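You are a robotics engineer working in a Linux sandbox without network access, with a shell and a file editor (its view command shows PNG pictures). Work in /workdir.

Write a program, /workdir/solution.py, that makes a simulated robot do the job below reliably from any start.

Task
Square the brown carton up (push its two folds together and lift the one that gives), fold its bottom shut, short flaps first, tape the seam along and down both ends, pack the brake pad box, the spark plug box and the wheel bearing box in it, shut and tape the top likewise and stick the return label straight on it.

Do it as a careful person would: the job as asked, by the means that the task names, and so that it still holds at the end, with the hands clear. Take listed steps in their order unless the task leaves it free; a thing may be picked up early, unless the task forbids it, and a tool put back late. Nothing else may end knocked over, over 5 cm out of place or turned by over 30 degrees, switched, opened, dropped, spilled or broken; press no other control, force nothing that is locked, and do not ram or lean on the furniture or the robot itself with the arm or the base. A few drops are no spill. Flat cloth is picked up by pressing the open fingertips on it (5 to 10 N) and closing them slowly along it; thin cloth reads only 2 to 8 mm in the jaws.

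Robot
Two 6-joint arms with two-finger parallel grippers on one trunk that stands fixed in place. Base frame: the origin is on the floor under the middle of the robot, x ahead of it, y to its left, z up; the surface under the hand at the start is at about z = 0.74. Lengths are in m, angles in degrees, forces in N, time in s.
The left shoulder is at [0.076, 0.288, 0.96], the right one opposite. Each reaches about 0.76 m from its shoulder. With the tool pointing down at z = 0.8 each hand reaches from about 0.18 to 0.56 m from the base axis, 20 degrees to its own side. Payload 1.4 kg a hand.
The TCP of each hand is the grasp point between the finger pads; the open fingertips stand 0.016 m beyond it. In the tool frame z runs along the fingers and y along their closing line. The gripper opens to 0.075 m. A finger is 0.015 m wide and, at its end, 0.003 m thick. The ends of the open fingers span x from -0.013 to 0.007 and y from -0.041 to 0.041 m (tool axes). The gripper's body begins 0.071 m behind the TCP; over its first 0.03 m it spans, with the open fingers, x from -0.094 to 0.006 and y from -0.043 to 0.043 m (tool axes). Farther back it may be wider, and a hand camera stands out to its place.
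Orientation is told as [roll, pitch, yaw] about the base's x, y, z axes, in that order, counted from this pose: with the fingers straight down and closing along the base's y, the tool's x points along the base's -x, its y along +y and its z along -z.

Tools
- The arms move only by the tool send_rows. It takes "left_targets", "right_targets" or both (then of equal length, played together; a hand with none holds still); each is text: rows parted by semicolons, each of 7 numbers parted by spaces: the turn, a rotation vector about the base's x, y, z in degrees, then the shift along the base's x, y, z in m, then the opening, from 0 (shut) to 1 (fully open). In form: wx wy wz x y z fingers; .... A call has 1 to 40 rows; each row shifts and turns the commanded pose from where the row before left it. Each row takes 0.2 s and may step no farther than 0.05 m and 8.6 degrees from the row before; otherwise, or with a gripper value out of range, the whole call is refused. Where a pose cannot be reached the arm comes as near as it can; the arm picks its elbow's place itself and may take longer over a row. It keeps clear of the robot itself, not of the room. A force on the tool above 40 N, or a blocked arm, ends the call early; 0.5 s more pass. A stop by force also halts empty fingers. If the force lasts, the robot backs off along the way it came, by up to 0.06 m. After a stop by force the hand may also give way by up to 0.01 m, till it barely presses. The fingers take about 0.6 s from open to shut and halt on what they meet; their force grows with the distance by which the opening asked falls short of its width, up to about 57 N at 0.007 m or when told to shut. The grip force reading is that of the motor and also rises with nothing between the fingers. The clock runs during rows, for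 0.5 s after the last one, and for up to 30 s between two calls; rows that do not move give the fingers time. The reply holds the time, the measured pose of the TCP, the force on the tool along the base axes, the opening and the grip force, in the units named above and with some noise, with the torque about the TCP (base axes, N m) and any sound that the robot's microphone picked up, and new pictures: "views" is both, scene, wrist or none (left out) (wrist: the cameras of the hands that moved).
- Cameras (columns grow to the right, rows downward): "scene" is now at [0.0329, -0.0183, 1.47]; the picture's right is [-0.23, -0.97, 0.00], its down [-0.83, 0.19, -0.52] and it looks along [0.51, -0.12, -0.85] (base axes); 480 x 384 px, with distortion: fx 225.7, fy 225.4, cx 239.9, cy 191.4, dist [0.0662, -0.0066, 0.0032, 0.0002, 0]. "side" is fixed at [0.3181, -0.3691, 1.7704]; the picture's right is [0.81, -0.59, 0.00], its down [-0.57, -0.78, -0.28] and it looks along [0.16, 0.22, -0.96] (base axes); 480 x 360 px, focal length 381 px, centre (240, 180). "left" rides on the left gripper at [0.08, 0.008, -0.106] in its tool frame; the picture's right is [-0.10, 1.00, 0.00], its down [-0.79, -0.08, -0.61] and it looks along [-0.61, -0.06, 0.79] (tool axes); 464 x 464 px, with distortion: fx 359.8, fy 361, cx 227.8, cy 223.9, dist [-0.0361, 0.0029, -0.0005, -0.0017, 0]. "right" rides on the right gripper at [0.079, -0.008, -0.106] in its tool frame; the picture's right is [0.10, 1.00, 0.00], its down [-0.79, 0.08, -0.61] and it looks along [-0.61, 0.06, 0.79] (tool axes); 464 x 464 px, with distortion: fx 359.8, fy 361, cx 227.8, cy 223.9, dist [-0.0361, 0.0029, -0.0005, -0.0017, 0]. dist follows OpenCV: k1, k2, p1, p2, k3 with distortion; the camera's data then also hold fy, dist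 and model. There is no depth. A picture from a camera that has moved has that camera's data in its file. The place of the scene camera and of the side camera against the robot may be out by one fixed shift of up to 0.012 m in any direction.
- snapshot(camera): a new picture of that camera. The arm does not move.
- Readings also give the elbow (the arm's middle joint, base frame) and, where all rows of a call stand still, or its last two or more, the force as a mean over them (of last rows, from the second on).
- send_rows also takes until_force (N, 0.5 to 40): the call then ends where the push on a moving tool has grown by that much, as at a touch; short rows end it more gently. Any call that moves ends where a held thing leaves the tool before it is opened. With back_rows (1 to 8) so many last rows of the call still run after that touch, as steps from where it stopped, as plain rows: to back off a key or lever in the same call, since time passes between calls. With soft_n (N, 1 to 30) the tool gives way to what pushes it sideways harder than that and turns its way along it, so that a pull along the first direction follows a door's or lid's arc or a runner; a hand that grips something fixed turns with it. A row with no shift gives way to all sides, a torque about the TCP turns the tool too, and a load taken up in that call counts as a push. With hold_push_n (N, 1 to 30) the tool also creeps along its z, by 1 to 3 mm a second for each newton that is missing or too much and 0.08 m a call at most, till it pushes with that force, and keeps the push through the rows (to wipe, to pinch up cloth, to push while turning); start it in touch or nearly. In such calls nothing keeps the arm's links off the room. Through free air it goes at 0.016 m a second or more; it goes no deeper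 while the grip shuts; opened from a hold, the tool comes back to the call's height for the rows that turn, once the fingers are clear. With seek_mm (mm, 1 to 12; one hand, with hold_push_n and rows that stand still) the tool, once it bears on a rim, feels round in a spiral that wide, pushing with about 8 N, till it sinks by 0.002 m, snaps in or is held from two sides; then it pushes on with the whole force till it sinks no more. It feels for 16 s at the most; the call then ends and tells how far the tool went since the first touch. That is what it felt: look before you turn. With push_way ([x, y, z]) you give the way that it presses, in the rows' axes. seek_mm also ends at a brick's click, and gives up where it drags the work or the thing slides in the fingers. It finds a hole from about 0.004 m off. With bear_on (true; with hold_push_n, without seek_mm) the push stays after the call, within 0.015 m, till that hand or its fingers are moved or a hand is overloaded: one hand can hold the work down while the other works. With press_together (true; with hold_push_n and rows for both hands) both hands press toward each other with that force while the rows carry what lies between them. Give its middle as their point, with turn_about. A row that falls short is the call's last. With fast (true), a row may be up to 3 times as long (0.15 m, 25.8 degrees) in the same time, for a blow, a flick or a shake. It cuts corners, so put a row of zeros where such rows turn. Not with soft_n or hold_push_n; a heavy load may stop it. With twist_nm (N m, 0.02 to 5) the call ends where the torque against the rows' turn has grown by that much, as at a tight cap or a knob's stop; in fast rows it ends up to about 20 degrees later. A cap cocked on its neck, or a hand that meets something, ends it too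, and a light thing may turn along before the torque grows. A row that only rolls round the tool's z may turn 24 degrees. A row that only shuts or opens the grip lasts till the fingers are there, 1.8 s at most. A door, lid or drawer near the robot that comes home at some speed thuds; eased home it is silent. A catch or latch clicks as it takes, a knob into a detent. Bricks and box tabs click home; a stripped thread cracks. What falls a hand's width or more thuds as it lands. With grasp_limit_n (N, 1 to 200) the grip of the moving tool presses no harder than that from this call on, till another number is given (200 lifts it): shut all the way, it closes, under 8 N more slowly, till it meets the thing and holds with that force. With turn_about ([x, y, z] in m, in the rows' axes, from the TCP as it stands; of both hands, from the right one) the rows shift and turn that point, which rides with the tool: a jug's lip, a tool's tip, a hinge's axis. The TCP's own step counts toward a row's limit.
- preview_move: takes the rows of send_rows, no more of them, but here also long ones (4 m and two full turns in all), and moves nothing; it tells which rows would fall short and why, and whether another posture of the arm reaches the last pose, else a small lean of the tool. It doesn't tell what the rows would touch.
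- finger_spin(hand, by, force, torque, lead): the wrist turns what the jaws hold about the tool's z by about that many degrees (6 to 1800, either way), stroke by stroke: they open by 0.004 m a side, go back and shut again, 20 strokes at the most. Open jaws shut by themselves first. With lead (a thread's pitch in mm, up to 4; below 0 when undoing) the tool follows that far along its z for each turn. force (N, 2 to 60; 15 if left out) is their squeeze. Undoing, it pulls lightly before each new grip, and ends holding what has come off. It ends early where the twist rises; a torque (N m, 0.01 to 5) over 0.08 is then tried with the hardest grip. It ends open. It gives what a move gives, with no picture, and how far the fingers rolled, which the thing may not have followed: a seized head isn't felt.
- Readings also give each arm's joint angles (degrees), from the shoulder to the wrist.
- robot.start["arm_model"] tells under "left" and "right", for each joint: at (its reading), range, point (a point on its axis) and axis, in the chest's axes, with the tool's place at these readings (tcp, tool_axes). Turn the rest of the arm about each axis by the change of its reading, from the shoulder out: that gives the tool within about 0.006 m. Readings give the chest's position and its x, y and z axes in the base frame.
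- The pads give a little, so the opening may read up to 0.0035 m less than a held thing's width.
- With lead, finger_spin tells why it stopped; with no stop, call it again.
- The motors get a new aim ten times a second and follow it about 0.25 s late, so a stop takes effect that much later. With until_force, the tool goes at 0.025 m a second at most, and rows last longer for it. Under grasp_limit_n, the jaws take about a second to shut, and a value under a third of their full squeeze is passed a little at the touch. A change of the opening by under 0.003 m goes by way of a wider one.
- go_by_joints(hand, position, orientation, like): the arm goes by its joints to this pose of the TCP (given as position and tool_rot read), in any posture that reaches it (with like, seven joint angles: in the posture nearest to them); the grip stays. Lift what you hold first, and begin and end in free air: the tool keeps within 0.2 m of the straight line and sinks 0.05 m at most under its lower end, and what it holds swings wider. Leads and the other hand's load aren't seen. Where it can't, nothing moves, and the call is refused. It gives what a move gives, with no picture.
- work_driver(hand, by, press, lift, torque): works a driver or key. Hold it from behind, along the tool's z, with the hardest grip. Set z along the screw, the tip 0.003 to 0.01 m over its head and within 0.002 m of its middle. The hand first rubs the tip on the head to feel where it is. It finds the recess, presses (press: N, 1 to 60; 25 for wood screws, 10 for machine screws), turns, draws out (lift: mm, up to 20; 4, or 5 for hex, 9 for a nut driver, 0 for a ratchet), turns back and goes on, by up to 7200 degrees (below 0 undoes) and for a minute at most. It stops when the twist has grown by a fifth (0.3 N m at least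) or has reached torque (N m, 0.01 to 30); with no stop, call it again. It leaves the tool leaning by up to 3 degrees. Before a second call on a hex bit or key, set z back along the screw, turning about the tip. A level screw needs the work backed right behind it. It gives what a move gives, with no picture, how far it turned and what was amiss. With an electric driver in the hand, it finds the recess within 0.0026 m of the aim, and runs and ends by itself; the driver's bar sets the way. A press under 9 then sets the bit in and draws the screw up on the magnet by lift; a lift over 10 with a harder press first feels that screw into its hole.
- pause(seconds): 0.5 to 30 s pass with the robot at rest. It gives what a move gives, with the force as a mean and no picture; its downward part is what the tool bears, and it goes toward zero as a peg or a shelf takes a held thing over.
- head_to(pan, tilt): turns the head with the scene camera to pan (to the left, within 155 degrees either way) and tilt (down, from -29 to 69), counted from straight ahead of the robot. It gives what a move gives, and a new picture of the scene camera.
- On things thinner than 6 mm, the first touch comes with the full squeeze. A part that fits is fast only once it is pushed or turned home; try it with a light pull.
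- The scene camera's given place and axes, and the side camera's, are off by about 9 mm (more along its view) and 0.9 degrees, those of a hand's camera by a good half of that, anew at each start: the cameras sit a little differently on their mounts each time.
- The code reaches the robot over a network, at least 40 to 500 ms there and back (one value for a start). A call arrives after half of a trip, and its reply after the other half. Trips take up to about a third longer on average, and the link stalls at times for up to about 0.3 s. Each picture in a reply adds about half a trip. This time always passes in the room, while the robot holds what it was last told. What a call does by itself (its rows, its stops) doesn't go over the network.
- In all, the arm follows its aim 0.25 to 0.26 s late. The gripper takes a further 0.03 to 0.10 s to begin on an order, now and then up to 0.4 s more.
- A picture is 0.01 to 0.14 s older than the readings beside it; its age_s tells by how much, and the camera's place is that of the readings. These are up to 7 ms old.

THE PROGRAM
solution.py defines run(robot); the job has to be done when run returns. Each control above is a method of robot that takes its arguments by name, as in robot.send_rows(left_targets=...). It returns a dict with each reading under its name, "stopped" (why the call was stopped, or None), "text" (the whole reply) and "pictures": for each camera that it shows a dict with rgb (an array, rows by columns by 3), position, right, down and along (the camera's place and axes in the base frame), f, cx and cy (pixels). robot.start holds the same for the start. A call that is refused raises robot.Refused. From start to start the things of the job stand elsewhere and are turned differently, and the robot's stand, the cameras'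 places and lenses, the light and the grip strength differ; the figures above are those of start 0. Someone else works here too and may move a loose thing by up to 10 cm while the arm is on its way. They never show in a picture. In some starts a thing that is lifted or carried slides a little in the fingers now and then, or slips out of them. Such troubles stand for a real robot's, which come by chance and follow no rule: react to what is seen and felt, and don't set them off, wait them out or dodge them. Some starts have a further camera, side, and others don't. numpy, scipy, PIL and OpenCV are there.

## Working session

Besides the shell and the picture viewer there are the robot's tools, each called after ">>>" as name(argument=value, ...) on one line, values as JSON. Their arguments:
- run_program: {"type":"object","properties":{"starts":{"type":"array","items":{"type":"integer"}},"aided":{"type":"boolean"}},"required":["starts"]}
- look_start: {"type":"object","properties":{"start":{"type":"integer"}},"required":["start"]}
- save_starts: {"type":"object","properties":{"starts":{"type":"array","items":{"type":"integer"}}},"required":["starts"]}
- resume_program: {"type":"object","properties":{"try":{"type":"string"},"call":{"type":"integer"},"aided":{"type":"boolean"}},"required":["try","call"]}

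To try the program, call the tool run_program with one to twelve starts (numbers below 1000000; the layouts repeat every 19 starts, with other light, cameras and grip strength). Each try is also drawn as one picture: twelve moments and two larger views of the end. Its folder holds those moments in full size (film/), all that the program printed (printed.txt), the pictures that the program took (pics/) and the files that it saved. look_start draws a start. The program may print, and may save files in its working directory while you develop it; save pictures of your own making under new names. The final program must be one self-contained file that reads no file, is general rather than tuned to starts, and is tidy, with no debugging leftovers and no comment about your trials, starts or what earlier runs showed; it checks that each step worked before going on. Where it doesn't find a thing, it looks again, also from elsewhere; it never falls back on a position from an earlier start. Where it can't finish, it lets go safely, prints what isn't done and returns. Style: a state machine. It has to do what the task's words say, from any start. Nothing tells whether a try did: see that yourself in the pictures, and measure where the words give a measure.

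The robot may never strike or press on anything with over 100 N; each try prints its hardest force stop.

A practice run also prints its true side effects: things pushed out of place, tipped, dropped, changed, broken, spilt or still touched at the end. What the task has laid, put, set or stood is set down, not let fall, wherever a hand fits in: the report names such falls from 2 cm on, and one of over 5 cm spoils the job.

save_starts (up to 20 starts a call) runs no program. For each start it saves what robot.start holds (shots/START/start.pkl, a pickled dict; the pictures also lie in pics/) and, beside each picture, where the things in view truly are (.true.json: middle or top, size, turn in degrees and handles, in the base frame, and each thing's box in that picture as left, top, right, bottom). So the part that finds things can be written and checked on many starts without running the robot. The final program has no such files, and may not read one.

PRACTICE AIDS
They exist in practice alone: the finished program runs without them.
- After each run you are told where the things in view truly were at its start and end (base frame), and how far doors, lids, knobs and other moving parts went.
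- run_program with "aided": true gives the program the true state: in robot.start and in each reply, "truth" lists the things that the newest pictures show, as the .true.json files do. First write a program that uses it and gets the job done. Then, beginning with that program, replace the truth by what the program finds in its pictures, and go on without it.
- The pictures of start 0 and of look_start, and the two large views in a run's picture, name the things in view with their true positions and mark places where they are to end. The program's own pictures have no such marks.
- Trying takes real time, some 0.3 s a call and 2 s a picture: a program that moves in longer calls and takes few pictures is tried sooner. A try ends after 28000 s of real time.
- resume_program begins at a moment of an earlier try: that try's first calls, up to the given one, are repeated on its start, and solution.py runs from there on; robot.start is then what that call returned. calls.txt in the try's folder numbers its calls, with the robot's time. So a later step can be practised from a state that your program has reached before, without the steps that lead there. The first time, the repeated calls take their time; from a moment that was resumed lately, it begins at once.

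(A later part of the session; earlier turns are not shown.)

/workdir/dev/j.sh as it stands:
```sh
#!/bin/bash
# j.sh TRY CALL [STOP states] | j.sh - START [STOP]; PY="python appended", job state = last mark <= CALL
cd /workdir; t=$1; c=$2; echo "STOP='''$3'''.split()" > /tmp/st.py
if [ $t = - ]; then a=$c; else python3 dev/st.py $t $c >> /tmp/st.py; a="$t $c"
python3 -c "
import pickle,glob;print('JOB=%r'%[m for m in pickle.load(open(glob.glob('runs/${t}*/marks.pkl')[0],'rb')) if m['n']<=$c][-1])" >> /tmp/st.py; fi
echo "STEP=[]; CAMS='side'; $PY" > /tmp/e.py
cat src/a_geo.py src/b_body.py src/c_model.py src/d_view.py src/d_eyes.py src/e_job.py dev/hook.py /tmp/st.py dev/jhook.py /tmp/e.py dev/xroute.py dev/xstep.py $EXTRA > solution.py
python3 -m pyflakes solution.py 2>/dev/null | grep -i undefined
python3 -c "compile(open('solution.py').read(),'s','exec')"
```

View /workdir/v/a.png

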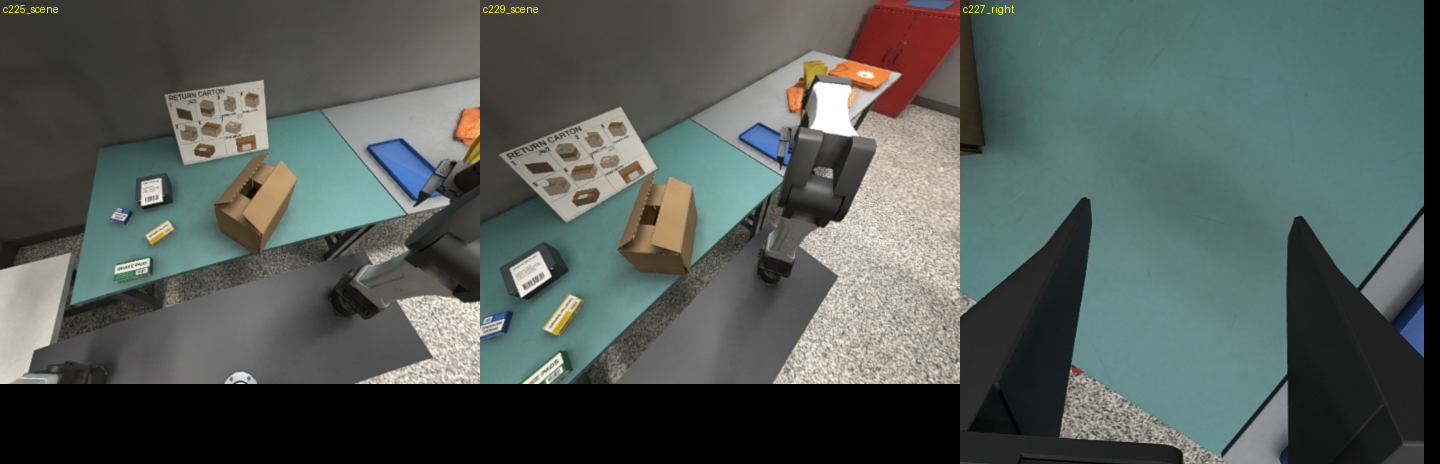

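```bash
cd /workdir; PY="MAXREC=5" dev/j.sh - 0 done; cp -r src src_105
```

```text
(no output)
```

>>> run_program(starts=[57,58,59,60,61,62,63,64,68,69,72,75], aided=true)

```text
start 57: the program ran to its end; ended at 389 s after 186 calls; force stops 2, the hardest at 40 N; side effects: none; picture: runs/105_start57/film.png
truly, at the start (base frame, m): brake pad box middle [0.385, -0.037, 0.757], turned -60.0 degrees; brown carton inside top [0.453, -0.263, 0.828], turned -108.0 degrees; spark plug box middle [0.503, 0.131, 0.753], turned -38.0 degrees; wheel bearing box middle [0.38, 0.076, 0.752], turned 166.0 degrees; return label middle [0.585, -0.01, 0.815], turned -90.0 degrees; brown carton front bottom flap middle [0.406, -0.247, 0.742], turned to 0.0 degrees (shut 90.0, open 0.0); brown carton left bottom flap middle [0.421, -0.215, 0.749], turned to 0.0 degrees (shut 90.0, open 0.0); brown carton back bottom flap middle [0.353, -0.409, 0.752], turned to 0.0 degrees (shut 90.0, open 0.0); brown carton left wall middle [0.506, -0.244, 0.749], turned to 2.0 degrees (shut 90.0, open 0.0); brown carton back wall middle [0.442, -0.438, 0.752], turned to 178.0 degrees (shut 90.0, open 0.0); brown carton left top flap middle [0.592, -0.272, 0.749], turned to 0.0 degrees (shut 90.0, open 0.0); brown carton front top flap middle [0.584, -0.306, 0.742], turned to 0.0 degrees (shut 90.0, open 0.0); brown carton back top flap middle [0.531, -0.468, 0.752], turned to 0.0 degrees (shut 90.0, open 0.0); label feeder middle [0.611, -0.01, 0.777], turned -90.0 degrees
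truly, at the end (base frame, m): brown carton middle [0.419, -0.289, 0.742], turned -84.0 degrees; brake pad box middle [0.344, 0.206, 0.757], turned 30.0 degrees; brown carton inside top [0.375, -0.294, 0.828], turned -84.0 degrees; spark plug box middle [0.503, 0.131, 0.753], turned -38.0 degrees; wheel bearing box middle [0.606, 0.216, 0.752], turned -165.0 degrees; return label middle [0.585, -0.01, 0.815], turned -90.0 degrees; brown carton right bottom flap middle [0.343, -0.427, 0.828], turned to -0.0 degrees (shut 90.0, open 0.0); brown carton back bottom flap middle [0.328, -0.314, 0.915], turned to 0.0 degrees (shut 90.0, open 0.0); brown carton back wall middle [0.421, -0.304, 0.915], turned to 95.2 degrees (shut 90.0, open 0.0); brown carton front bottom flap middle [0.326, -0.299, 0.743], turned to 1.1 degrees (shut 90.0, open 0.0); brown carton left bottom flap middle [0.318, -0.185, 0.829], turned to 0.2 degrees (shut 90.0, open 0.0); brown carton back top flap middle [0.514, -0.294, 0.915], turned to 0.0 degrees (shut 90.0, open 0.0); red tape gun middle [0.484, -0.681, 0.769], turned 10.0 degrees
truly, parts that move: brown carton front bottom flap turns from 90 (shut) to 0 (open) degrees: 0 at the start, 0 to 1.4 on the way, 1.1 at the end; brown carton left bottom flap turns from 90 (shut) to 0 (open) degrees: 0 at the start, 0 to 0.3 on the way, 0.2 at the end; brown carton back bottom flap turns from 90 (shut) to 0 (open) degrees: 0 at the start, 0 to 0 on the way, 0 at the end; brown carton left wall turns from 90 (shut) to 0 (open) degrees: 2 at the start, 2 to 135 on the way, 84.8 at the end; brown carton back wall turns from 90 (shut) to 0 (open) degrees: 178 at the start, 45 to 178 on the way, 95.2 at the end; brown carton left top flap turns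 from 90 (shut) to 0 (open) degrees: 0 at the start, 0 to 0.1 on the way, 0.1 at the end; brown carton front top flap turns from 90 (shut) to 0 (open) degrees: 0 at the start, 0 to 0.6 on the way, 0.6 at the end; brown carton back top flap turns from 90 (shut) to 0 (open) degrees: 0 at the start, 0 to 0 on the way, 0 at the end
Trouble in square: a move was cut short: stopped in row 25 (left hand): the force on the tool passed its limit
Trouble in square: a move was cut short: stopped in row 25 (left hand): the force on the tool passed its limit
Trouble in stand_up: the hands have no room at the long flaps ['step:2323', 'stand_up:1799', 'carry_by_flap:16
Trouble in stand_up: the hands have no room at the long flaps ['step:2323', 'stand_up:1799', 'carry_by_flap:16
Trouble in stand_up: the hands have no room at the long flaps ['step:2323', 'stand_up:1799', 'carry_by_flap:16
Trouble in stand_up: the hands have no room at the long flaps ['step:2323', 'stand_up:1799', 'carry_by_flap:16

start 58: the program ran to its end; ended at 1281 s after 622 calls; force stops 0; side effects: none; picture: runs/105_start58/film.png
truly, at the start (base frame, m): brown carton middle [0.377, -0.145, 0.742], turned -86.0 degrees; brake pad box middle [0.348, 0.084, 0.757], turned -105.0 degrees; brown carton inside top [0.332, -0.148, 0.828], turned -86.0 degrees; spark plug box middle [0.363, 0.253, 0.753], turned 142.0 degrees; wheel bearing box middle [0.492, 0.275, 0.752], turned -176.0 degrees; return label middle [0.535, 0.14, 0.815], turned -90.0 degrees; brown carton left bottom flap middle [0.285, -0.116, 0.749], turned to 0.0 degrees (shut 90.0, open 0.0); brown carton front bottom flap middle [0.283, -0.151, 0.742], turned to 0.0 degrees (shut 90.0, open 0.0); brown carton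 left wall middle [0.375, -0.11, 0.749], turned to 2.0 degrees (shut 90.0, open 0.0); brown carton left top flap middle [0.464, -0.104, 0.749], turned to 0.0 degrees (shut 90.0, open 0.0); brown carton front top flap middle [0.47, -0.139, 0.742], turned to 0.0 degrees (shut 90.0, open 0.0); brown carton back bottom flap middle [0.294, -0.32, 0.752], turned to 0.0 degrees (shut 90.0, open 0.0); brown carton back wall middle [0.388, -0.314, 0.752], turned to 178.0 degrees (shut 90.0, open 0.0); brown carton back top flap middle [0.482, -0.308, 0.752], turned to 0.0 degrees (shut 90.0, open 0.0); label feeder middle [0.561, 0.14, 0.777], turned -90.0 degrees
truly, at the end (base frame, m): brake pad box middle [0.431, -0.244, 0.764], turned -50.0 degrees; brown carton inside top [0.426, -0.187, 0.748], turned -52.0 degrees; spark plug box middle [0.495, -0.195, 0.76], turned 130.0 degrees; wheel bearing box middle [0.445, -0.238, 0.793], turned -142.0 degrees; return label middle [0.462, -0.156, 0.845], turned -140.0 degrees; red tape gun middle [0.429, -0.534, 0.769], turned 11.0 degrees; brown carton back wall middle [0.356, -0.238, 0.792], turned to 88.8 degrees (shut 90.0, open 0.0); brown carton back top flap middle [0.39, -0.211, 0.843], turned to 89.9 degrees (shut 90.0, open 0.0)
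truly, parts that move: brown carton left bottom flap turns from 90 (shut) to 0 (open) degrees: 0 at the start, 0 to 172 on the way, 89.7 at the end; brown carton front bottom flap turns from 90 (shut) to 0 (open) degrees: 0 at the start, -0.4 to 90.6 on the way, 90 at the end; brown carton left wall turns from 90 (shut) to 0 (open) degrees: 2 at the start, 2 to 135 on the way, 91.2 at the end; brown carton left top flap turns from 90 (shut) to 0 (open) degrees: 0 at the start, 0 to 172 on the way, 93.1 at the end; brown carton front top flap turns from 90 (shut) to 0 (open) degrees: 0 at the start, -13.1 to 90.3 on the way, 90.2 at the end; brown carton back bottom flap turns from 90 (shut) to 0 (open) degrees: 0 at the start, -10.8 to 90.4 on the way, 90 at the end; brown carton back wall turns from 90 (shut) to 0 (open) degrees: 178 at the start, 45 to 178 on the way, 88.8 at the end; brown carton back top flap turns from 90 (shut) to 0 (open) degrees: 0 at the start, -0.5 to 90.4 on the way, 89.9 at the end
The label lies 1 degrees off the seam.

start 59: the program ran to its end; ended at 1406 s after 700 calls; force stops 0; side effects: none; picture: runs/105_start59/film.png
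truly, at the start (base frame, m): brown carton middle [0.428, -0.23, 0.742], turned -92.0 degrees; brake pad box middle [0.274, 0.161, 0.757], turned -53.0 degrees; brown carton inside top [0.383, -0.228, 0.828], turned -92.0 degrees; spark plug box middle [0.357, -0.002, 0.753], turned -14.0 degrees; wheel bearing box middle [0.382, 0.144, 0.752], turned -52.0 degrees; return label middle [0.487, 0.093, 0.815], turned -87.0 degrees; brown carton left bottom flap middle [0.339, -0.192, 0.749], turned to 0.0 degrees (shut 90.0, open 0.0); brown carton front bottom flap middle [0.334, -0.227, 0.742], turned to 0.0 degrees (shut 90.0, open 0.0); brown carton left wall middle [0.429, -0.195, 0.749], turned to 2.0 degrees (shut 90.0, open 0.0); brown carton back bottom flap middle [0.329, -0.397, 0.752], turned to 0.0 degrees (shut 90.0, open 0.0); brown carton back wall middle [0.423, -0.399, 0.752], turned to 178.0 degrees (shut 90.0, open 0.0); brown carton left top flap middle [0.519, -0.197, 0.749], turned to 0.0 degrees (shut 90.0, open 0.0); brown carton front top flap middle [0.522, -0.232, 0.742], turned to 0.0 degrees (shut 90.0, open 0.0); brown carton back top flap middle [0.517, -0.402, 0.752], turned to 0.0 degrees (shut 90.0, open 0.0); leaflet middle [0.69, -0.224, 0.873], turned -92.0 degrees; label feeder middle [0.513, 0.095, 0.777], turned -87.0 degrees
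truly, at the end (base frame, m): brake pad box middle [0.409, -0.251, 0.764], turned 125.0 degrees; brown carton inside top [0.405, -0.188, 0.748], turned -54.0 degrees; spark plug box middle [0.477, -0.207, 0.76], turned -55.0 degrees; wheel bearing box middle [0.425, -0.247, 0.793], turned -146.0 degrees; return label middle [0.443, -0.167, 0.845], turned -145.0 degrees; brown carton back wall middle [0.337, -0.243, 0.792], turned to 91.7 degrees (shut 90.0, open 0.0); brown carton back top flap middle [0.372, -0.218, 0.843], turned to 89.9 degrees (shut 90.0, open 0.0); red tape gun middle [0.493, -0.649, 0.769], turned -7.0 degrees
truly, parts that move: brown carton left bottom flap turns from 90 (shut) to 0 (open) degrees: 0 at the start, 0 to 172 on the way, 89.7 at the end; brown carton front bottom flap turns from 90 (shut) to 0 (open) degrees: 0 at the start, -1.5 to 90.6 on the way, 90 at the end; brown carton left wall turns from 90 (shut) to 0 (open) degrees: 2 at the start, 2 to 135 on the way, 88.3 at the end; brown carton back bottom flap turns from 90 (shut) to 0 (open) degrees: 0 at the start, -13.1 to 90.4 on the way, 90 at the end; brown carton back wall turns from 90 (shut) to 0 (open) degrees: 178 at the start, 45 to 178 on the way, 91.7 at the end; brown carton left top flap turns from 90 (shut) to 0 (open) degrees: 0 at the start, 0 to 172 on the way, 93.7 at the end; brown carton front top flap turns from 90 (shut) to 0 (open) degrees: 0 at the start, -13.1 to 90.3 on the way, 90.2 at the end; brown carton back top flap turns from 90 (shut) to 0 (open) degrees: 0 at the start, -0.2 to 90.6 on the way, 89.9 at the end
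Trouble in tape: no tape comes off the roll ['step:2323', 'tape:2050', 'roll_on_wall:2034'].
Trouble in pack: a move was cut short: stopped in row 15 (left hand): the held thing left the tool; the comman
The label lies -1 degrees off the seam.

start 60: the program ran to its end; ended at 1677 s after 847 calls; force stops 0; side effects: none; picture: runs/105_start60/film.png
truly, at the start (base frame, m): brown carton middle [0.46, -0.21, 0.742], turned -90.0 degrees; brake pad box middle [0.412, 0.026, 0.757], turned -8.0 degrees; brown carton inside top [0.415, -0.21, 0.828], turned -90.0 degrees; spark plug box middle [0.346, 0.133, 0.753], turned 139.0 degrees; wheel bearing box middle [0.501, 0.193, 0.752], turned 81.0 degrees; return label middle [0.585, 0.04, 0.815], turned -90.0 degrees; brown carton left bottom flap middle [0.37, -0.175, 0.749], turned to 0.0 degrees (shut 90.0, open 0.0); brown carton front bottom flap middle [0.366, -0.21, 0.742], turned to 0.0 degrees (shut 90.0, open 0.0); brown carton left wall middle [0.46, -0.175, 0.749], turned to 2.0 degrees (shut 90.0, open 0.0); brown carton back bottom flap middle [0.366, -0.38, 0.752], turned to 0.0 degrees (shut 90.0, open 0.0); brown carton left top flap middle [0.55, -0.175, 0.749], turned to 0.0 degrees (shut 90.0, open 0.0); brown carton front top flap middle [0.554, -0.21, 0.742], turned to 0.0 degrees (shut 90.0, open 0.0); brown carton back wall middle [0.46, -0.38, 0.752], turned to 178.0 degrees (shut 90.0, open 0.0); brown carton back top flap middle [0.554, -0.38, 0.752], turned to 0.0 degrees (shut 90.0, open 0.0); label feeder middle [0.611, 0.04, 0.777], turned -90.0 degrees
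truly, at the end (base frame, m): brown carton middle [0.483, -0.141, 0.792], turned -55.0 degrees; brake pad box middle [0.423, -0.246, 0.764], turned -54.0 degrees; spark plug box middle [0.488, -0.208, 0.76], turned 126.0 degrees; wheel bearing box middle [0.435, -0.246, 0.793], turned 35.0 degrees; return label middle [0.448, -0.174, 0.845], turned -144.0 degrees; red tape gun middle [0.472, -0.629, 0.769], turned 11.0 degrees; brown carton back wall middle [0.345, -0.247, 0.792], turned to 92.3 degrees (shut 90.0, open 0.0); brown carton back top flap middle [0.381, -0.222, 0.843], turned to 89.9 degrees (shut 90.0, open 0.0)
truly, parts that move: brown carton left bottom flap turns from 90 (shut) to 0 (open) degrees: 0 at the start, 0 to 172 on the way, 89.7 at the end; brown carton front bottom flap turns from 90 (shut) to 0 (open) degrees: 0 at the start, -0.8 to 90.6 on the way, 90 at the end; brown carton left wall turns from 90 (shut) to 0 (open) degrees: 2 at the start, 2 to 135 on the way, 87.7 at the end; brown carton back bottom flap turns from 90 (shut) to 0 (open) degrees: 0 at the start, -13.5 to 90.4 on the way, 90 at the end; brown carton left top flap turns from 90 (shut) to 0 (open) degrees: 0 at the start, 0 to 172 on the way, 93.4 at the end; brown carton front top flap turns from 90 (shut) to 0 (open) degrees: 0 at the start, -15.5 to 90.3 on the way, 90.2 at the end; brown carton back wall turns from 90 (shut) to 0 (open) degrees: 178 at the start, 45 to 178 on the way, 92.3 at the end; brown carton back top flap turns from 90 (shut) to 0 (open) degrees: 0 at the start, -0.5 to 90.7 on the way, 89.9 at the end
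Trouble in check_tape: the tape does not lie all along the seam and down both ends ['run:2433', 'step:2323', '
Trouble in pack: a move was cut short: stopped in row 9 (left hand): the held thing left the tool; the command
Trouble in fold_long: a long flap does not go down ['step:2323', 'fold_long:1884', 'fold:1878'].
Trouble in check_tape: the tape does not lie all along the seam and down both ends ['run:2433', 'step:2323', '
The label lies -0 degrees off the seam.

start 61: the program ran to its end; ended at 1221 s after 608 calls; force stops 2, the hardest at 46 N; side effects: none; picture: runs/105_start61/film.png
truly, at the start (base frame, m): brown carton middle [0.366, -0.155, 0.742], turned -63.0 degrees; brake pad box middle [0.253, 0.168, 0.757], turned 168.0 degrees; brown carton inside top [0.327, -0.175, 0.828], turned -63.0 degrees; spark plug box middle [0.25, 0.041, 0.753], turned 7.0 degrees; wheel bearing box middle [0.393, 0.299, 0.752], turned -56.0 degrees; return label middle [0.388, 0.151, 0.815], turned -119.0 degrees; label feeder middle [0.411, 0.138, 0.777], turned -119.0 degrees; brown carton front bottom flap middle [0.283, -0.197, 0.742], turned to 0.0 degrees (shut 90.0, open 0.0); brown carton left bottom flap middle [0.27, -0.164, 0.749], turned to 0.0 degrees (shut 90.0, open 0.0); brown carton left wall middle [0.35, -0.123, 0.749], turned to 2.0 degrees (shut 90.0, open 0.0); brown carton back bottom flap middle [0.36, -0.349, 0.752], turned to 0.0 degrees (shut 90.0, open 0.0); brown carton back wall middle [0.444, -0.306, 0.752], turned to 178.0 degrees (shut 90.0, open 0.0); brown carton left top flap middle [0.43, -0.082, 0.749], turned to 0.0 degrees (shut 90.0, open 0.0); brown carton front top flap middle [0.45, -0.112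, 0.742], turned to 0.0 degrees (shut 90.0, open 0.0); brown carton back top flap middle [0.527, -0.263, 0.752], turned to 0.0 degrees (shut 90.0, open 0.0); red tape gun middle [0.395, -0.55, 0.769], turned -2.0 degrees
truly, at the end (base frame, m): brown carton middle [0.471, -0.105, 0.792], turned -88.0 degrees; brake pad box middle [0.316, 0.197, 0.757], turned -92.0 degrees; brown carton inside top [0.384, -0.108, 0.748], turned -88.0 degrees; spark plug box middle [0.44, -0.168, 0.76], turned 94.0 degrees; wheel bearing box middle [0.393, 0.299, 0.752], turned -56.0 degrees; return label middle [0.389, 0.155, 0.815], turned -117.0 degrees; red tape gun middle [0.393, -0.665, 0.769], turned 36.0 degrees; brown carton right top flap middle [0.389, -0.233, 0.882], turned to -0.0 degrees (shut 90.0, open 0.0); brown carton right wall middle [0.389, -0.233, 0.792], turned to 87.8 degrees (shut 90.0, open 0.0)
truly, parts that move: brown carton front bottom flap turns from 90 (shut) to 0 (open) degrees: 0 at the start, -0.9 to 90.4 on the way, 90.1 at the end; brown carton left bottom flap turns from 90 (shut) to 0 (open) degrees: 0 at the start, 0 to 170.2 on the way, 89.9 at the end; brown carton left wall turns from 90 (shut) to 0 (open) degrees: 2 at the start, 2 to 135 on the way, 87.8 at the end; brown carton back bottom flap turns from 90 (shut) to 0 (open) degrees: 0 at the start, -22.2 to 90.3 on the way, 90.1 at the end; brown carton back wall turns from 90 (shut) to 0 (open) degrees: 178 at the start, 45 to 178 on the way, 92.2 at the end; brown carton left top flap turns from 90 (shut) to 0 (open) degrees: 0 at the start, 0 to 0.9 on the way, 0.7 at the end; brown carton front top flap turns from 90 (shut) to 0 (open) degrees: 0 at the start, -12.5 to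 6.9 on the way, 0.2 at the end; brown carton back top flap turns from 90 (shut) to 0 (open) degrees: 0 at the start, 0 to 2.3 on the way, 1.1 at the end
Trouble in square: the fold does not give ['run:2433', 'step:2323', 'square:1773'].
Trouble in square: a fingertip slid over its fold ['run:2433', 'step:2323', 'square:1766'].
Trouble in square: a move was cut short: stopped in row 7 (right hand): the force on the tool passed its limit
Trouble in check_tape: the tape does not lie all along the seam and down both ends ['run:2433', 'step:2323', '
Trouble in pack: the hand missed the brake box ['step:2323', 'pack:2223', 'pick_box:2166'].
Trouble in pack: a move was cut short: stopped in row 2 (left hand): the force on the tool passed its limit at

start 62: the program ran to its end; ended at 1272 s after 651 calls; force stops 0; side effects: none; picture: runs/105_start62/film.png
truly, at the start (base frame, m): brown carton middle [0.475, -0.131, 0.742], turned -92.0 degrees; brake pad box middle [0.388, 0.066, 0.757], turned -92.0 degrees; brown carton inside top [0.43, -0.13, 0.828], turned -92.0 degrees; spark plug box middle [0.406, 0.234, 0.753], turned 169.0 degrees; wheel bearing box middle [0.521, 0.213, 0.752], turned 134.0 degrees; return label middle [0.48, 0.088, 0.815], turned -105.0 degrees; brown carton front bottom flap middle [0.381, -0.128, 0.742], turned to 0.0 degrees (shut 90.0, open 0.0); brown carton left bottom flap middle [0.386, -0.093, 0.749], turned to 0.0 degrees (shut 90.0, open 0.0); brown carton back bottom flap middle [0.376, -0.298, 0.752], turned to 0.0 degrees (shut 90.0, open 0.0); brown carton left wall middle [0.476, -0.096, 0.749], turned to 2.0 degrees (shut 90.0, open 0.0); brown carton back wall middle [0.47, -0.301, 0.752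], turned to 178.0 degrees (shut 90.0, open 0.0); brown carton front top flap middle [0.569, -0.134, 0.742], turned to 0.0 degrees (shut 90.0, open 0.0); brown carton left top flap middle [0.566, -0.098, 0.749], turned to 0.0 degrees (shut 90.0, open 0.0); brown carton back top flap middle [0.564, -0.303, 0.752], turned to 0.0 degrees (shut 90.0, open 0.0); label feeder middle [0.505, 0.081, 0.777], turned -105.0 degrees; leaflet middle [0.762, -0.187, 0.873], turned -105.0 degrees
truly, at the end (base frame, m): brown carton middle [0.482, -0.147, 0.792], turned -59.0 degrees; brake pad box middle [0.409, -0.253, 0.764], turned 122.0 degrees; brown carton inside top [0.408, -0.192, 0.748], turned -59.0 degrees; spark plug box middle [0.484, -0.219, 0.76], turned 123.0 degrees; wheel bearing box middle [0.429, -0.252, 0.793], turned 121.0 degrees; return label middle [0.446, -0.176, 0.845], turned -149.0 degrees; brown carton back wall middle [0.337, -0.242, 0.792], turned to 92.2 degrees (shut 90.0, open 0.0); brown carton back top flap middle [0.374, -0.22, 0.843], turned to 89.9 degrees (shut 90.0, open 0.0); red tape gun middle [0.506, -0.521, 0.769], turned 4.0 degrees
truly, parts that move: brown carton front bottom flap turns from 90 (shut) to 0 (open) degrees: 0 at the start, -1.3 to 90.3 on the way, 90 at the end; brown carton left bottom flap turns from 90 (shut) to 0 (open) degrees: 0 at the start, 0 to 170.6 on the way, 89.7 at the end; brown carton back bottom flap turns from 90 (shut) to 0 (open) degrees: 0 at the start, -20.6 to 90.2 on the way, 90 at the end; brown carton left wall turns from 90 (shut) to 0 (open) degrees: 2 at the start, 2 to 135 on the way, 87.8 at the end; brown carton back wall turns from 90 (shut) to 0 (open) degrees: 178 at the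 start, 45 to 178 on the way, 92.2 at the end; brown carton front top flap turns from 90 (shut) to 0 (open) degrees: 0 at the start, -12.3 to 90.3 on the way, 90.2 at the end; brown carton left top flap turns from 90 (shut) to 0 (open) degrees: 0 at the start, 0 to 172 on the way, 92.2 at the end; brown carton back top flap turns from 90 (shut) to 0 (open) degrees: 0 at the start, -1 to 90.3 on the way, 89.9 at the end
Trouble in pack: the spark box is not seen ['box_close_by:1237', 'close_by:1234', 'best_match:1018'].
Trouble in pack: the spark box is not seen ['box_close_by:1237', 'close_by:1234', 'best_match:1018'].
Trouble in pack: the spark box is not seen ['box_close_by:1237', 'close_by:1234', 'best_match:1018'].
Trouble in pack: the spark box is not seen ['box_close_by:1237', 'close_by:1234', 'best_match:1018'].
The label lies -1 degrees off the seam.

start 63: the program ran to its end; ended at 1471 s after 782 calls; force stops 0; side effects: none; picture: runs/105_start63/film.png
truly, at the start (base frame, m): brown carton middle [0.46, -0.11, 0.742], turned -90.0 degrees; brake pad box middle [0.331, 0.242, 0.757], turned -91.0 degrees; brown carton inside top [0.415, -0.11, 0.828], turned -90.0 degrees; spark plug box middle [0.457, 0.072, 0.753], turned 173.0 degrees; wheel bearing box middle [0.469, 0.172, 0.752], turned 96.0 degrees; return label middle [0.585, 0.14, 0.815], turned -90.0 degrees; brown carton front bottom flap middle [0.366, -0.11, 0.742], turned to 0.0 degrees (shut 90.0, open 0.0); brown carton back bottom flap middle [0.366, -0.28, 0.752], turned to 0.0 degrees (shut 90.0, open 0.0); brown carton left bottom flap middle [0.37, -0.075, 0.749], turned to 0.0 degrees (shut 90.0, open 0.0); brown carton back wall middle [0.46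, -0.28, 0.752], turned to 178.0 degrees (shut 90.0, open 0.0); brown carton left wall middle [0.46, -0.075, 0.749], turned to 2.0 degrees (shut 90.0, open 0.0); brown carton front top flap middle [0.554, -0.11, 0.742], turned to 0.0 degrees (shut 90.0, open 0.0); brown carton back top flap middle [0.554, -0.28, 0.752], turned to 0.0 degrees (shut 90.0, open 0.0); brown carton left top flap middle [0.55, -0.075, 0.749], turned to 0.0 degrees (shut 90.0, open 0.0); label feeder middle [0.611, 0.14, 0.777], turned -90.0 degrees; red tape gun middle [0.484, -0.531, 0.769], turned 10.0 degrees
truly, at the end (base frame, m): brown carton middle [0.355, -0.241, 0.876], turned -48.0 degrees; brake pad box middle [0.331, 0.242, 0.757], turned -91.0 degrees; brown carton inside top [0.419, -0.184, 0.921], turned -48.0 degrees; spark plug box middle [0.482, 0.301, 0.753], turned 172.0 degrees; wheel bearing box middle [0.469, 0.172, 0.752], turned 96.0 degrees; return label middle [0.585, 0.14, 0.815], turned -90.0 degrees; red tape gun middle [0.381, -0.67, 0.769], turned 39.0 degrees; brown carton front bottom flap middle [0.387, -0.213, 0.927], turned to 90.3 degrees (shut 90.0, open 0.0); brown carton front top flap middle [0.355, -0.241, 0.783], turned to 0.7 degrees (shut 90.0, open 0.0)
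truly, parts that move: brown carton front bottom flap turns from 90 (shut) to 0 (open) degrees: 0 at the start, -1.5 to 90.6 on the way, 90.3 at the end; brown carton back bottom flap turns from 90 (shut) to 0 (open) degrees: 0 at the start, -13.6 to 90.4 on the way, 90.4 at the end; brown carton left bottom flap turns from 90 (shut) to 0 (open) degrees: 0 at the start, 0 to 172 on the way, 92.9 at the end; brown carton back wall turns from 90 (shut) to 0 (open) degrees: 178 at the start, 45 to 178 on the way, 91.6 at the end; brown carton left wall turns from 90 (shut) to 0 (open) degrees: 2 at the start, 2 to 135 on the way, 88.4 at the end; brown carton front top flap turns from 90 (shut) to 0 (open) degrees: 0 at the start, -1.2 to 8.8 on the way, 0.7 at the end; brown carton back top flap turns from 90 (shut) to 0 (open) degrees: 0 at the start, 0 to 2.3 on the way, -0 at the end; brown carton left top flap turns from 90 (shut) to 0 (open) degrees: 0 at the start, 0 to 0 on the way, 0 at the end
Trouble in check_tape: the tape does not lie all along the seam and down both ends ['run:2433', 'step:2323', '
Trouble in check_tape: the tape does not lie all along the seam and down both ends ['run:2433', 'step:2323', '
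Trouble in check_tape: the tape does not lie all along the seam and down both ends ['run:2433', 'step:2323', '
Trouble in check_tape: the tape does not lie all along the seam and down both ends ['run:2433', 'step:2323', '
Trouble in check_tape: the tape does not lie all along the seam and down both ends ['run:2433', 'step:2323', '
Trouble in check_tape: the tape does not lie all along the seam and down both ends ['run:2433', 'step:2323', '

start 64: the program ran to its end; ended at 1490 s after 755 calls; force stops 0; side effects: none; picture: runs/105_start64/film.png
truly, at the start (base frame, m): brown carton middle [0.422, -0.237, 0.742], turned -1.0 degrees; brake pad box middle [0.333, 0.076, 0.757], turned -159.0 degrees; brown carton inside top [0.421, -0.282, 0.828], turned -1.0 degrees; spark plug box middle [0.406, -0.046, 0.753], turned -172.0 degrees; wheel bearing box middle [0.523, 0.172, 0.752], turned -165.0 degrees; return label middle [0.578, -0.012, 0.815], turned -103.0 degrees; brown carton left wall middle [0.387, -0.236, 0.749], turned to 2.0 degrees (shut 90.0, open 0.0); brown carton left bottom flap middle [0.385, -0.326, 0.749], turned to 0.0 degrees (shut 90.0, open 0.0); brown carton left top flap middle [0.389, -0.146, 0.749], turned to 0.0 degrees (shut 90.0, open 0.0); brown carton front bottom flap middle [0.42, -0.331, 0.742], turned to 0.0 degrees (shut 90.0, open 0.0); brown carton front top flap middle [0.424, -0.143, 0.742], turned to 0.0 degrees (shut 90.0, open 0.0); brown carton back wall middle [0.592, -0.241, 0.752], turned to 178.0 degrees (shut 90.0, open 0.0); brown carton back bottom flap middle [0.59, -0.335, 0.752], turned to 0.0 degrees (shut 90.0, open 0.0); brown carton back top flap middle [0.594, -0.147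, 0.752], turned to 0.0 degrees (shut 90.0, open 0.0); red tape gun middle [0.484, -0.561, 0.769], turned -15.0 degrees; label feeder middle [0.603, -0.018, 0.777], turned -103.0 degrees
truly, at the end (base frame, m): brake pad box middle [0.418, -0.255, 0.764], turned 125.0 degrees; brown carton inside top [0.408, -0.196, 0.748], turned -55.0 degrees; spark plug box middle [0.482, -0.213, 0.76], turned 125.0 degrees; wheel bearing box middle [0.429, -0.253, 0.793], turned -144.0 degrees; return label middle [0.447, -0.18, 0.845], turned -144.0 degrees; brown carton back wall middle [0.34, -0.251, 0.792], turned to 92.2 degrees (shut 90.0, open 0.0); red tape gun middle [0.477, -0.554, 0.769], turned -13.0 degrees; brown carton back top flap middle [0.376, -0.226, 0.843], turned to 89.9 degrees (shut 90.0, open 0.0)
truly, parts that move: brown carton left wall turns from 90 (shut) to 0 (open) degrees: 2 at the start, 2 to 134.4 on the way, 87.8 at the end; brown carton left bottom flap turns from 90 (shut) to 0 (open) degrees: 0 at the start, 0 to 172 on the way, 89.7 at the end; brown carton left top flap turns from 90 (shut) to 0 (open) degrees: 0 at the start, -0.8 to 172 on the way, 93.6 at the end; brown carton front bottom flap turns from 90 (shut) to 0 (open) degrees: 0 at the start, -1.5 to 90.5 on the way, 90 at the end; brown carton front top flap turns from 90 (shut) to 0 (open) degrees: 0 at the start, -19.1 to 90.3 on the way, 90.2 at the end; brown carton back wall turns from 90 (shut) to 0 (open) degrees: 178 at the start, 45.6 to 178 on the way, 92.2 at the end; brown carton back bottom flap turns from 90 (shut) to 0 (open) degrees: 0 at the start, -22 to 90.4 on the way, 90 at the end; brown carton back top flap turns from 90 (shut) to 0 (open) degrees: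 0 at the start, 0 to 90.5 on the way, 89.9 at the end
Trouble in square: a move was cut short: stopped in row 12 (left hand): the arm was blocked (hand on something
Trouble in turn_over: a move was cut short: out of reach ['carry:1589', 'follow:2498', 'follow:314'].
Trouble in turn_over: a move was cut short: out of reach ['carry:1589', 'follow:2498', 'follow:314'].
Trouble in turn_over: a move was cut short: out of reach ['carry:1589', 'follow:2498', 'follow:314'].
The label lies 0 degrees off the seam.

start 68: the program ran to its end; ended at 1440 s after 718 calls; force stops 0; side effects: none; picture: runs/105_start68/film.png
truly, at the start (base frame, m): brown carton middle [0.372, -0.117, 0.742], turned -89.0 degrees; brake pad box middle [0.197, 0.098, 0.757], turned -158.0 degrees; brown carton inside top [0.328, -0.117, 0.828], turned -89.0 degrees; spark plug box middle [0.346, 0.095, 0.753], turned -60.0 degrees; wheel bearing box middle [0.341, 0.212, 0.752], turned 74.0 degrees; return label middle [0.494, 0.134, 0.815], turned -94.0 degrees; brown carton left wall middle [0.372, -0.082, 0.749], turned to 2.0 degrees (shut 90.0, open 0.0); brown carton front bottom flap middle [0.278, -0.118, 0.742], turned to 0.0 degrees (shut 90.0, open 0.0); brown carton left bottom flap middle [0.282, -0.083, 0.749], turned to 0.0 degrees (shut 90.0, open 0.0); brown carton back wall middle [0.375, -0.287, 0.752], turned to 178.0 degrees (shut 90.0, open 0.0); brown carton front top flap middle [0.466, -0.115, 0.742], turned to 0.0 degrees (shut 90.0, open 0.0); brown carton left top flap middle [0.461, -0.08, 0.749], turned to 0.0 degrees (shut 90.0, open 0.0); brown carton back bottom flap middle [0.282, -0.288, 0.752], turned to 0.0 degrees (shut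 90.0, open 0.0); brown carton back top flap middle [0.469, -0.285, 0.752], turned to 0.0 degrees (shut 90.0, open 0.0); label feeder middle [0.52, 0.132, 0.777], turned -94.0 degrees; leaflet middle [0.645, -0.281, 0.873], turned -88.0 degrees
truly, at the end (base frame, m): brake pad box middle [0.393, -0.258, 0.764], turned 120.0 degrees; spark plug box middle [0.458, -0.229, 0.76], turned -60.0 degrees; wheel bearing box middle [0.403, -0.259, 0.793], turned 30.0 degrees; return label middle [0.427, -0.186, 0.845], turned -150.0 degrees; red tape gun middle [0.316, -0.5, 0.769], turned 15.0 degrees; brown carton back wall middle [0.317, -0.248, 0.792], turned to 92.3 degrees (shut 90.0, open 0.0); brown carton back top flap middle [0.354, -0.226, 0.843], turned to 89.9 degrees (shut 90.0, open 0.0)
truly, parts that move: brown carton left wall turns from 90 (shut) to 0 (open) degrees: 2 at the start, 2 to 135 on the way, 87.7 at the end; brown carton front bottom flap turns from 90 (shut) to 0 (open) degrees: 0 at the start, 0 to 90.5 on the way, 90 at the end; brown carton left bottom flap turns from 90 (shut) to 0 (open) degrees: 0 at the start, 0 to 172 on the way, 89.7 at the end; brown carton back wall turns from 90 (shut) to 0 (open) degrees: 178 at the start, 45 to 178 on the way, 92.3 at the end; brown carton front top flap turns from 90 (shut) to 0 (open) degrees: 0 at the start, -19.8 to 90.3 on the way, 90.3 at the end; brown carton left top flap turns from 90 (shut) to 0 (open) degrees: 0 at the start, 0 to 172 on the way, 93.2 at the end; brown carton back bottom flap turns from 90 (shut) to 0 (open) degrees: 0 at the start, -21.2 to 90.4 on the way, 90 at the end; brown carton back top flap turns from 90 (shut) to 0 (open) degrees: 0 at the start, 0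 to 90.5 on the way, 89.9 at the end
Trouble in fold_long: a long flap does not go down ['step:2323', 'fold_long:1884', 'fold:1878'].
The label lies -1 degrees off the seam.

start 69: the program ran to its end; ended at 1291 s after 579 calls; force stops 0; side effects: none; picture: runs/105_start69/film.png
truly, at the start (base frame, m): brown carton middle [0.358, -0.171, 0.742], turned -95.0 degrees; brake pad box middle [0.252, 0.195, 0.757], turned -88.0 degrees; brown carton inside top [0.314, -0.168, 0.828], turned -95.0 degrees; spark plug box middle [0.276, 0.029, 0.753], turned 32.0 degrees; wheel bearing box middle [0.387, 0.202, 0.752], turned 152.0 degrees; return label middle [0.485, 0.09, 0.815], turned -90.0 degrees; brown carton left wall middle [0.361, -0.136, 0.749], turned to 2.0 degrees (shut 90.0, open 0.0); brown carton left bottom flap middle [0.271, -0.129, 0.749], turned to 0.0 degrees (shut 90.0, open 0.0); brown carton front bottom flap middle [0.264, -0.164, 0.742], turned to 0.0 degrees (shut 90.0, open 0.0); brown carton left top flap middle [0.451, -0.144, 0.749], turned to 0.0 degrees (shut 90.0, open 0.0); brown carton front top flap middle [0.452, -0.179, 0.742], turned to 0.0 degrees (shut 90.0, open 0.0); brown carton back wall middle [0.344, -0.341, 0.752], turned to 178.0 degrees (shut 90.0, open 0.0); label feeder middle [0.511, 0.09, 0.777], turned -90.0 degrees; brown carton back bottom flap middle [0.251, -0.333, 0.752], turned to 0.0 degrees (shut 90.0, open 0.0); brown carton back top flap middle [0.438, -0.348, 0.752], turned to 0.0 degrees (shut 90.0, open 0.0); leaflet middle [0.754, -0.245, 0.873], turned -90.0 degrees
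truly, at the end (base frame, m): brake pad box middle [0.407, -0.242, 0.764], turned -54.0 degrees; brown carton inside top [0.397, -0.184, 0.748], turned -55.0 degrees; spark plug box middle [0.472, -0.209, 0.76], turned 126.0 degrees; return label middle [0.438, -0.16, 0.845], turned -144.0 degrees; red tape gun middle [0.392, -0.591, 0.769], turned 13.0 degrees; brown carton back wall middle [0.33, -0.239, 0.792], turned to 92.3 degrees (shut 90.0, open 0.0); brown carton back top flap middle [0.365, -0.215, 0.843], turned to 89.9 degrees (shut 90.0, open 0.0)
truly, parts that move: brown carton left wall turns from 90 (shut) to 0 (open) degrees: 2 at the start, 2 to 135 on the way, 87.7 at the end; brown carton left bottom flap turns from 90 (shut) to 0 (open) degrees: 0 at the start, 0 to 172 on the way, 89.7 at the end; brown carton front bottom flap turns from 90 (shut) to 0 (open) degrees: 0 at the start, -0.8 to 90.6 on the way, 90 at the end; brown carton left top flap turns from 90 (shut) to 0 (open) degrees: 0 at the start, 0 to 172 on the way, 93.8 at the end; brown carton front top flap turns from 90 (shut) to 0 (open) degrees: 0 at the start, -9.7 to 90.3 on the way, 90.2 at the end; brown carton back wall turns from 90 (shut) to 0 (open) degrees: 178 at the start, 45 to 178 on the way, 92.3 at the end; brown carton back bottom flap turns from 90 (shut) to 0 (open) degrees: 0 at the start, -16.2 to 90.4 on the way, 90 at the end; brown carton back top flap turns from 90 (shut) to 0 (open) degrees: 0 at the start, -0.6 to 90.6 on the way, 89.9 at the end
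The label lies 1 degrees off the seam.

start 72: the program ran to its end; ended at 1427 s after 704 calls; force stops 0; side effects: none; picture: runs/105_start72/film.png
truly, at the start (base frame, m): brake pad box middle [0.536, 0.193, 0.757], turned 5.0 degrees; brown carton inside top [0.492, -0.166, 0.828], turned -102.0 degrees; spark plug box middle [0.423, 0.07, 0.753], turned -63.0 degrees; wheel bearing box middle [0.332, 0.056, 0.752], turned -83.0 degrees; return label middle [0.539, 0.075, 0.815], turned -103.0 degrees; brown carton back bottom flap middle [0.41, -0.323, 0.752], turned to 0.0 degrees (shut 90.0, open 0.0); brown carton front bottom flap middle [0.444, -0.156, 0.742], turned to 0.0 degrees (shut 90.0, open 0.0); brown carton left bottom flap middle [0.455, -0.123, 0.749], turned to 0.0 degrees (shut 90.0, open 0.0); brown carton back wall middle [0.502, -0.342, 0.752], turned to 178.0 degrees (shut 90.0, open 0.0); brown carton left wall middle [0.543, -0.141, 0.749], turned to 2.0 degrees (shut 90.0, open 0.0); brown carton back top flap middle [0.594, -0.36, 0.752], turned to 0.0 degrees (shut 90.0, open 0.0); brown carton front top flap middle [0.628, -0.194, 0.742], turned to 0.0 degrees (shut 90.0, open 0.0); brown carton left top flap middle [0.631, -0.159, 0.749], turned to 0.0 degrees (shut 90.0, open 0.0); label feeder middle [0.564, 0.07, 0.777], turned -103.0 degrees
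truly, at the end (base frame, m): brown carton middle [0.485, -0.14, 0.792], turned -55.0 degrees; brake pad box middle [0.42, -0.247, 0.764], turned 127.0 degrees; brown carton inside top [0.414, -0.189, 0.748], turned -55.0 degrees; spark plug box middle [0.482, -0.213, 0.76], turned -57.0 degrees; wheel bearing box middle [0.433, -0.243, 0.793], turned -55.0 degrees; return label middle [0.451, -0.176, 0.845], turned -145.0 degrees; brown carton back wall middle [0.345, -0.243, 0.792], turned to 91.8 degrees (shut 90.0, open 0.0); brown carton back top flap middle [0.381, -0.218, 0.843], turned to 89.9 degrees (shut 90.0, open 0.0); red tape gun middle [0.53, -0.599, 0.769], turned 16.0 degrees
truly, parts that move: brown carton back bottom flap turns from 90 (shut) to 0 (open) degrees: 0 at the start, -12.3 to 90.4 on the way, 90 at the end; brown carton front bottom flap turns from 90 (shut) to 0 (open) degrees: 0 at the start, -1.5 to 90.5 on the way, 90 at the end; brown carton left bottom flap turns from 90 (shut) to 0 (open) degrees: 0 at the start, 0 to 172 on the way, 89.7 at the end; brown carton back wall turns from 90 (shut) to 0 (open) degrees: 178 at the start, 45 to 178 on the way, 91.8 at the end; brown carton left wall turns from 90 (shut) to 0 (open) degrees: 2 at the start, 2 to 135 on the way, 88.2 at the end; brown carton back top flap turns from 90 (shut) to 0 (open) degrees: 0 at the start, 0 to 90.8 on the way, 89.9 at the end; brown carton front top flap turns from 90 (shut) to 0 (open) degrees: 0 at the start, -11.1 to 90.3 on the way, 90.2 at the end; brown carton left top flap turns from 90 (shut) to 0 (open) degrees: 0 at the start, 0 to 172 on the way, 93.7 at the end
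Trouble in fold_long: a long flap does not go down ['step:2323', 'fold_long:1884', 'fold:1878'].
The label lies -0 degrees off the seam.

start 75: the program ran to its end; ended at 1545 s after 796 calls; force stops 0; side effects: none; picture: runs/105_start75/film.png
truly, at the start (base frame, m): brown carton middle [0.463, -0.12, 0.742], turned -85.0 degrees; brake pad box middle [0.399, 0.042, 0.757], turned 2.0 degrees; brown carton inside top [0.418, -0.124, 0.828], turned -85.0 degrees; spark plug box middle [0.508, 0.119, 0.753], turned -89.0 degrees; wheel bearing box middle [0.5, 0.222, 0.752], turned 119.0 degrees; return label middle [0.592, 0.144, 0.815], turned -93.0 degrees; brown carton left bottom flap middle [0.37, -0.093, 0.749], turned to 0.0 degrees (shut 90.0, open 0.0); brown carton front bottom flap middle [0.369, -0.128, 0.742], turned to 0.0 degrees (shut 90.0, open 0.0); brown carton back bottom flap middle [0.384, -0.298, 0.752], turned to 0.0 degrees (shut 90.0, open 0.0); brown carton left wall middle [0.46, -0.085, 0.749], turned to 2.0 degrees (shut 90.0, open 0.0); brown carton back wall middle [0.477, -0.289, 0.752], turned to 178.0 degrees (shut 90.0, open 0.0); brown carton left top flap middle [0.549, -0.078, 0.749], turned to 0.0 degrees (shut 90.0, open 0.0); brown carton front top flap middle [0.556, -0.112, 0.742], turned to 0.0 degrees (shut 90.0, open 0.0); brown carton back top flap middle [0.571, -0.281, 0.752], turned to 0.0 degrees (shut 90.0, open 0.0)
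truly, at the end (base frame, m): brown carton middle [0.372, -0.24, 0.876], turned -50.0 degrees; brake pad box middle [0.419, 0.324, 0.757], turned 2.0 degrees; brown carton inside top [0.438, -0.184, 0.921], turned -50.0 degrees; spark plug box middle [0.375, 0.187, 0.753], turned -151.0 degrees; wheel bearing box middle [0.5, 0.222, 0.752], turned 119.0 degrees; return label middle [0.592, 0.144, 0.815], turned -93.0 degrees; brown carton front bottom flap middle [0.405, -0.212, 0.927], turned to 90.2 degrees (shut 90.0, open 0.0); brown carton front top flap middle [0.372, -0.24, 0.783], turned to 0.6 degrees (shut 90.0, open 0.0)
truly, parts that move: brown carton left bottom flap turns from 90 (shut) to 0 (open) degrees: 0 at the start, 0 to 172 on the way, 92.2 at the end; brown carton front bottom flap turns from 90 (shut) to 0 (open) degrees: 0 at the start, -1.5 to 90.5 on the way, 90.2 at the end; brown carton back bottom flap turns from 90 (shut) to 0 (open) degrees: 0 at the start, -13.6 to 90.4 on the way, 90.3 at the end; brown carton left wall turns from 90 (shut) to 0 (open) degrees: 2 at the start, 2 to 135 on the way, 87.8 at the end; brown carton back wall turns from 90 (shut) to 0 (open) degrees: 178 at the start, 45 to 178 on the way, 92.2 at the end; brown carton left top flap turns from 90 (shut) to 0 (open) degrees: 0 at the start, 0 to 0 on the way, 0 at the end; brown carton front top flap turns from 90 (shut) to 0 (open) degrees: 0 at the start, -0.9 to 5.8 on the way, 0.6 at the end; brown carton back top flap turns from 90 (shut) to 0 (open) degrees: 0 at the start, -0.5 to 2.4 on the way, 1.5 at the end
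Trouble in check_tape: the tape does not lie all along the seam and down both ends ['run:2433', 'step:2323', '
Trouble in check_tape: the tape does not lie all along the seam and down both ends ['run:2433', 'step:2323', '
Trouble in check_tape: the tape does not lie all along the seam and down both ends ['run:2433', 'step:2323', '
Trouble in check_tape: the tape does not lie all along the seam and down both ends ['run:2433', 'step:2323', '
Trouble in check_tape: the tape does not lie all along the seam and down both ends ['run:2433', 'step:2323', '
Trouble in tape: a move was cut short: stopped in row 26 (right hand): the held thing left the tool; the comma
```

```bash
cd /workdir; for s in 57 58 59 60 61 62 63 64 68 69 72 75; do echo -n "$s: "; grep -o "tape \[.*\]" runs/105_start$s/dev.txt | tr '\n' ' '; echo; done; grep -n -A12 "## .* tape$" runs/105_start63/dev.txt | head -30 | cut -c1-200; grep "## .* \(check_tape\|recover\)" runs/105_start63/dev.txt runs/105_start75/dev.txt -o | tr '\n' ' ' | sed 's/runs.105_start//g; s/.dev.txt:##//g'
```

```text
57: 
58: tape [1. 1. 1.] tape [1. 1. 1.] 
59: tape [1. 1. 1.] tape [1. 1. 1.] 
60: tape [1.   1.   0.08] tape [1. 1. 1.] tape [1.   0.25 1.  ] tape [1. 1. 1.] 
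61: tape [1.   1.   0.67] tape [1.   1.   0.92] 
62: tape [1. 1. 1.] tape [1. 1. 1.] 
63: tape [1. 1. 0.] tape [1. 1. 0.] tape [1. 1. 0.] tape [1. 1. 0.] tape [1. 1. 0.] tape [1. 1. 0.] 
64: tape [1. 1. 1.] tape [1. 1. 1.] 
68: tape [1.   1.   0.83] tape [1. 1. 1.] 
69: tape [1.   1.   0.92] tape [1. 1. 1.] 
72: tape [1. 1. 1.] tape [1. 1. 1.] 
75: tape [1.   1.   0.17] tape [1.   1.   0.17] tape [1.   1.   0.17] tape [1.   1.   0.17] tape [1.   1.   0.17] 
28:## 199 tape
29-   in hand [-0.0003 -0.0015  0.0002  0.662  -1.0809] 0.81
30->211 rip >214 rip >215 rip    in hand [ 0.0001 -0.0017 -0.0007  0.1516 -1.3329] 0.86
31->222 rip >223 rip >224 rip >225 rip >226 rip ## 227 tape_end
32-   pin 0.81 0.88 [ 0.08 -0.06  0.05] [  90.   60. -135.]
33-   in hand [0.0005 0.001  0.0012 0.1307 1.362 ] 0.85
34->233 rip >234 rip >235 rip >236 rip >237 rip >238 rip >240 rip    in hand [ 0.0008 -0.0015 -0.0009  0.0606  0.092 ] 0.89
35->249 rip >252 rip >256 snap    in hand [-0.0005  0.0007  0.0018 -0.5806  1.39  ] 0.59
36-## 266 check_tape
37-   K 268 [ 415 -182] 131 [90 90 90 90] | true [ 352 -236] -49 fbf 90
38-   tape [1. 1. 0.]
39-Trouble in check_tape: the tape does not lie all along the seam and down both ends ['run:2433', 'step:2323', 'check_tape:2114'].
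40-## 273 recover
--
44:## 287 tape
45-   in hand [-0.0016 -0.0015  0.0027  0.4472 -1.075 ] 0.79
46->299 rip >301 rip >304 rip    in hand [ 0.     -0.0021 -0.0001  0.2371 -1.5567] 0.88
47->310 rip >311 rip >312 rip >313 rip >314 rip ## 315 tape_end
48-   pin 0.9 0.92 [ 0.05 -0.06  0.05] [ 75.  60. -90.]
49-   in hand [ 0.0005  0.0018 -0.     -0.2364  1.1775] 0.91
50->321 rip >323 rip >324 rip >325 rip >326 rip >327 rip    in hand [ 0.0001 -0.001  -0.0002  0.4117  0.106 ] 0.86
51->335 rip >340 rip >343 snap    in hand [-0.0003 -0.0014  0.0019 -1.0292  1.032 ] 0.56
52-## 353 check_tape
53-   K 355 [ 413 -181] 132 [90 90 90 90] | true [ 351 -235] -48 fbf 90
54-   tape [1. 1. 0.]
55-Trouble in check_tape: the tape does not lie all along the seam and down both ends ['run:2433', 'step:2323', 'check_tape:2114'].
56-## 360 recover
--
63:## 390 tape
64-   in hand [-0.0002 -0.0014  0.0032  0.1629 -1.3523] 0.83
63 266 check_tape 63 273 recover 63 353 check_tape 63 360 recover 63 457 check_tape 63 464 recover 63 556 check_tape 63 563 recover 63 671 check_tape 63 678 recover 63 771 check_tape 63 778 recover 75 306 check_tape 75 313 recover 75 409 check_tape 75 416 recover 75 525 check_tape 75 532 recover 75 625 check_tape 75 632 recover 75 741 check_tape 75 748 recover 75 790 recover 
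```

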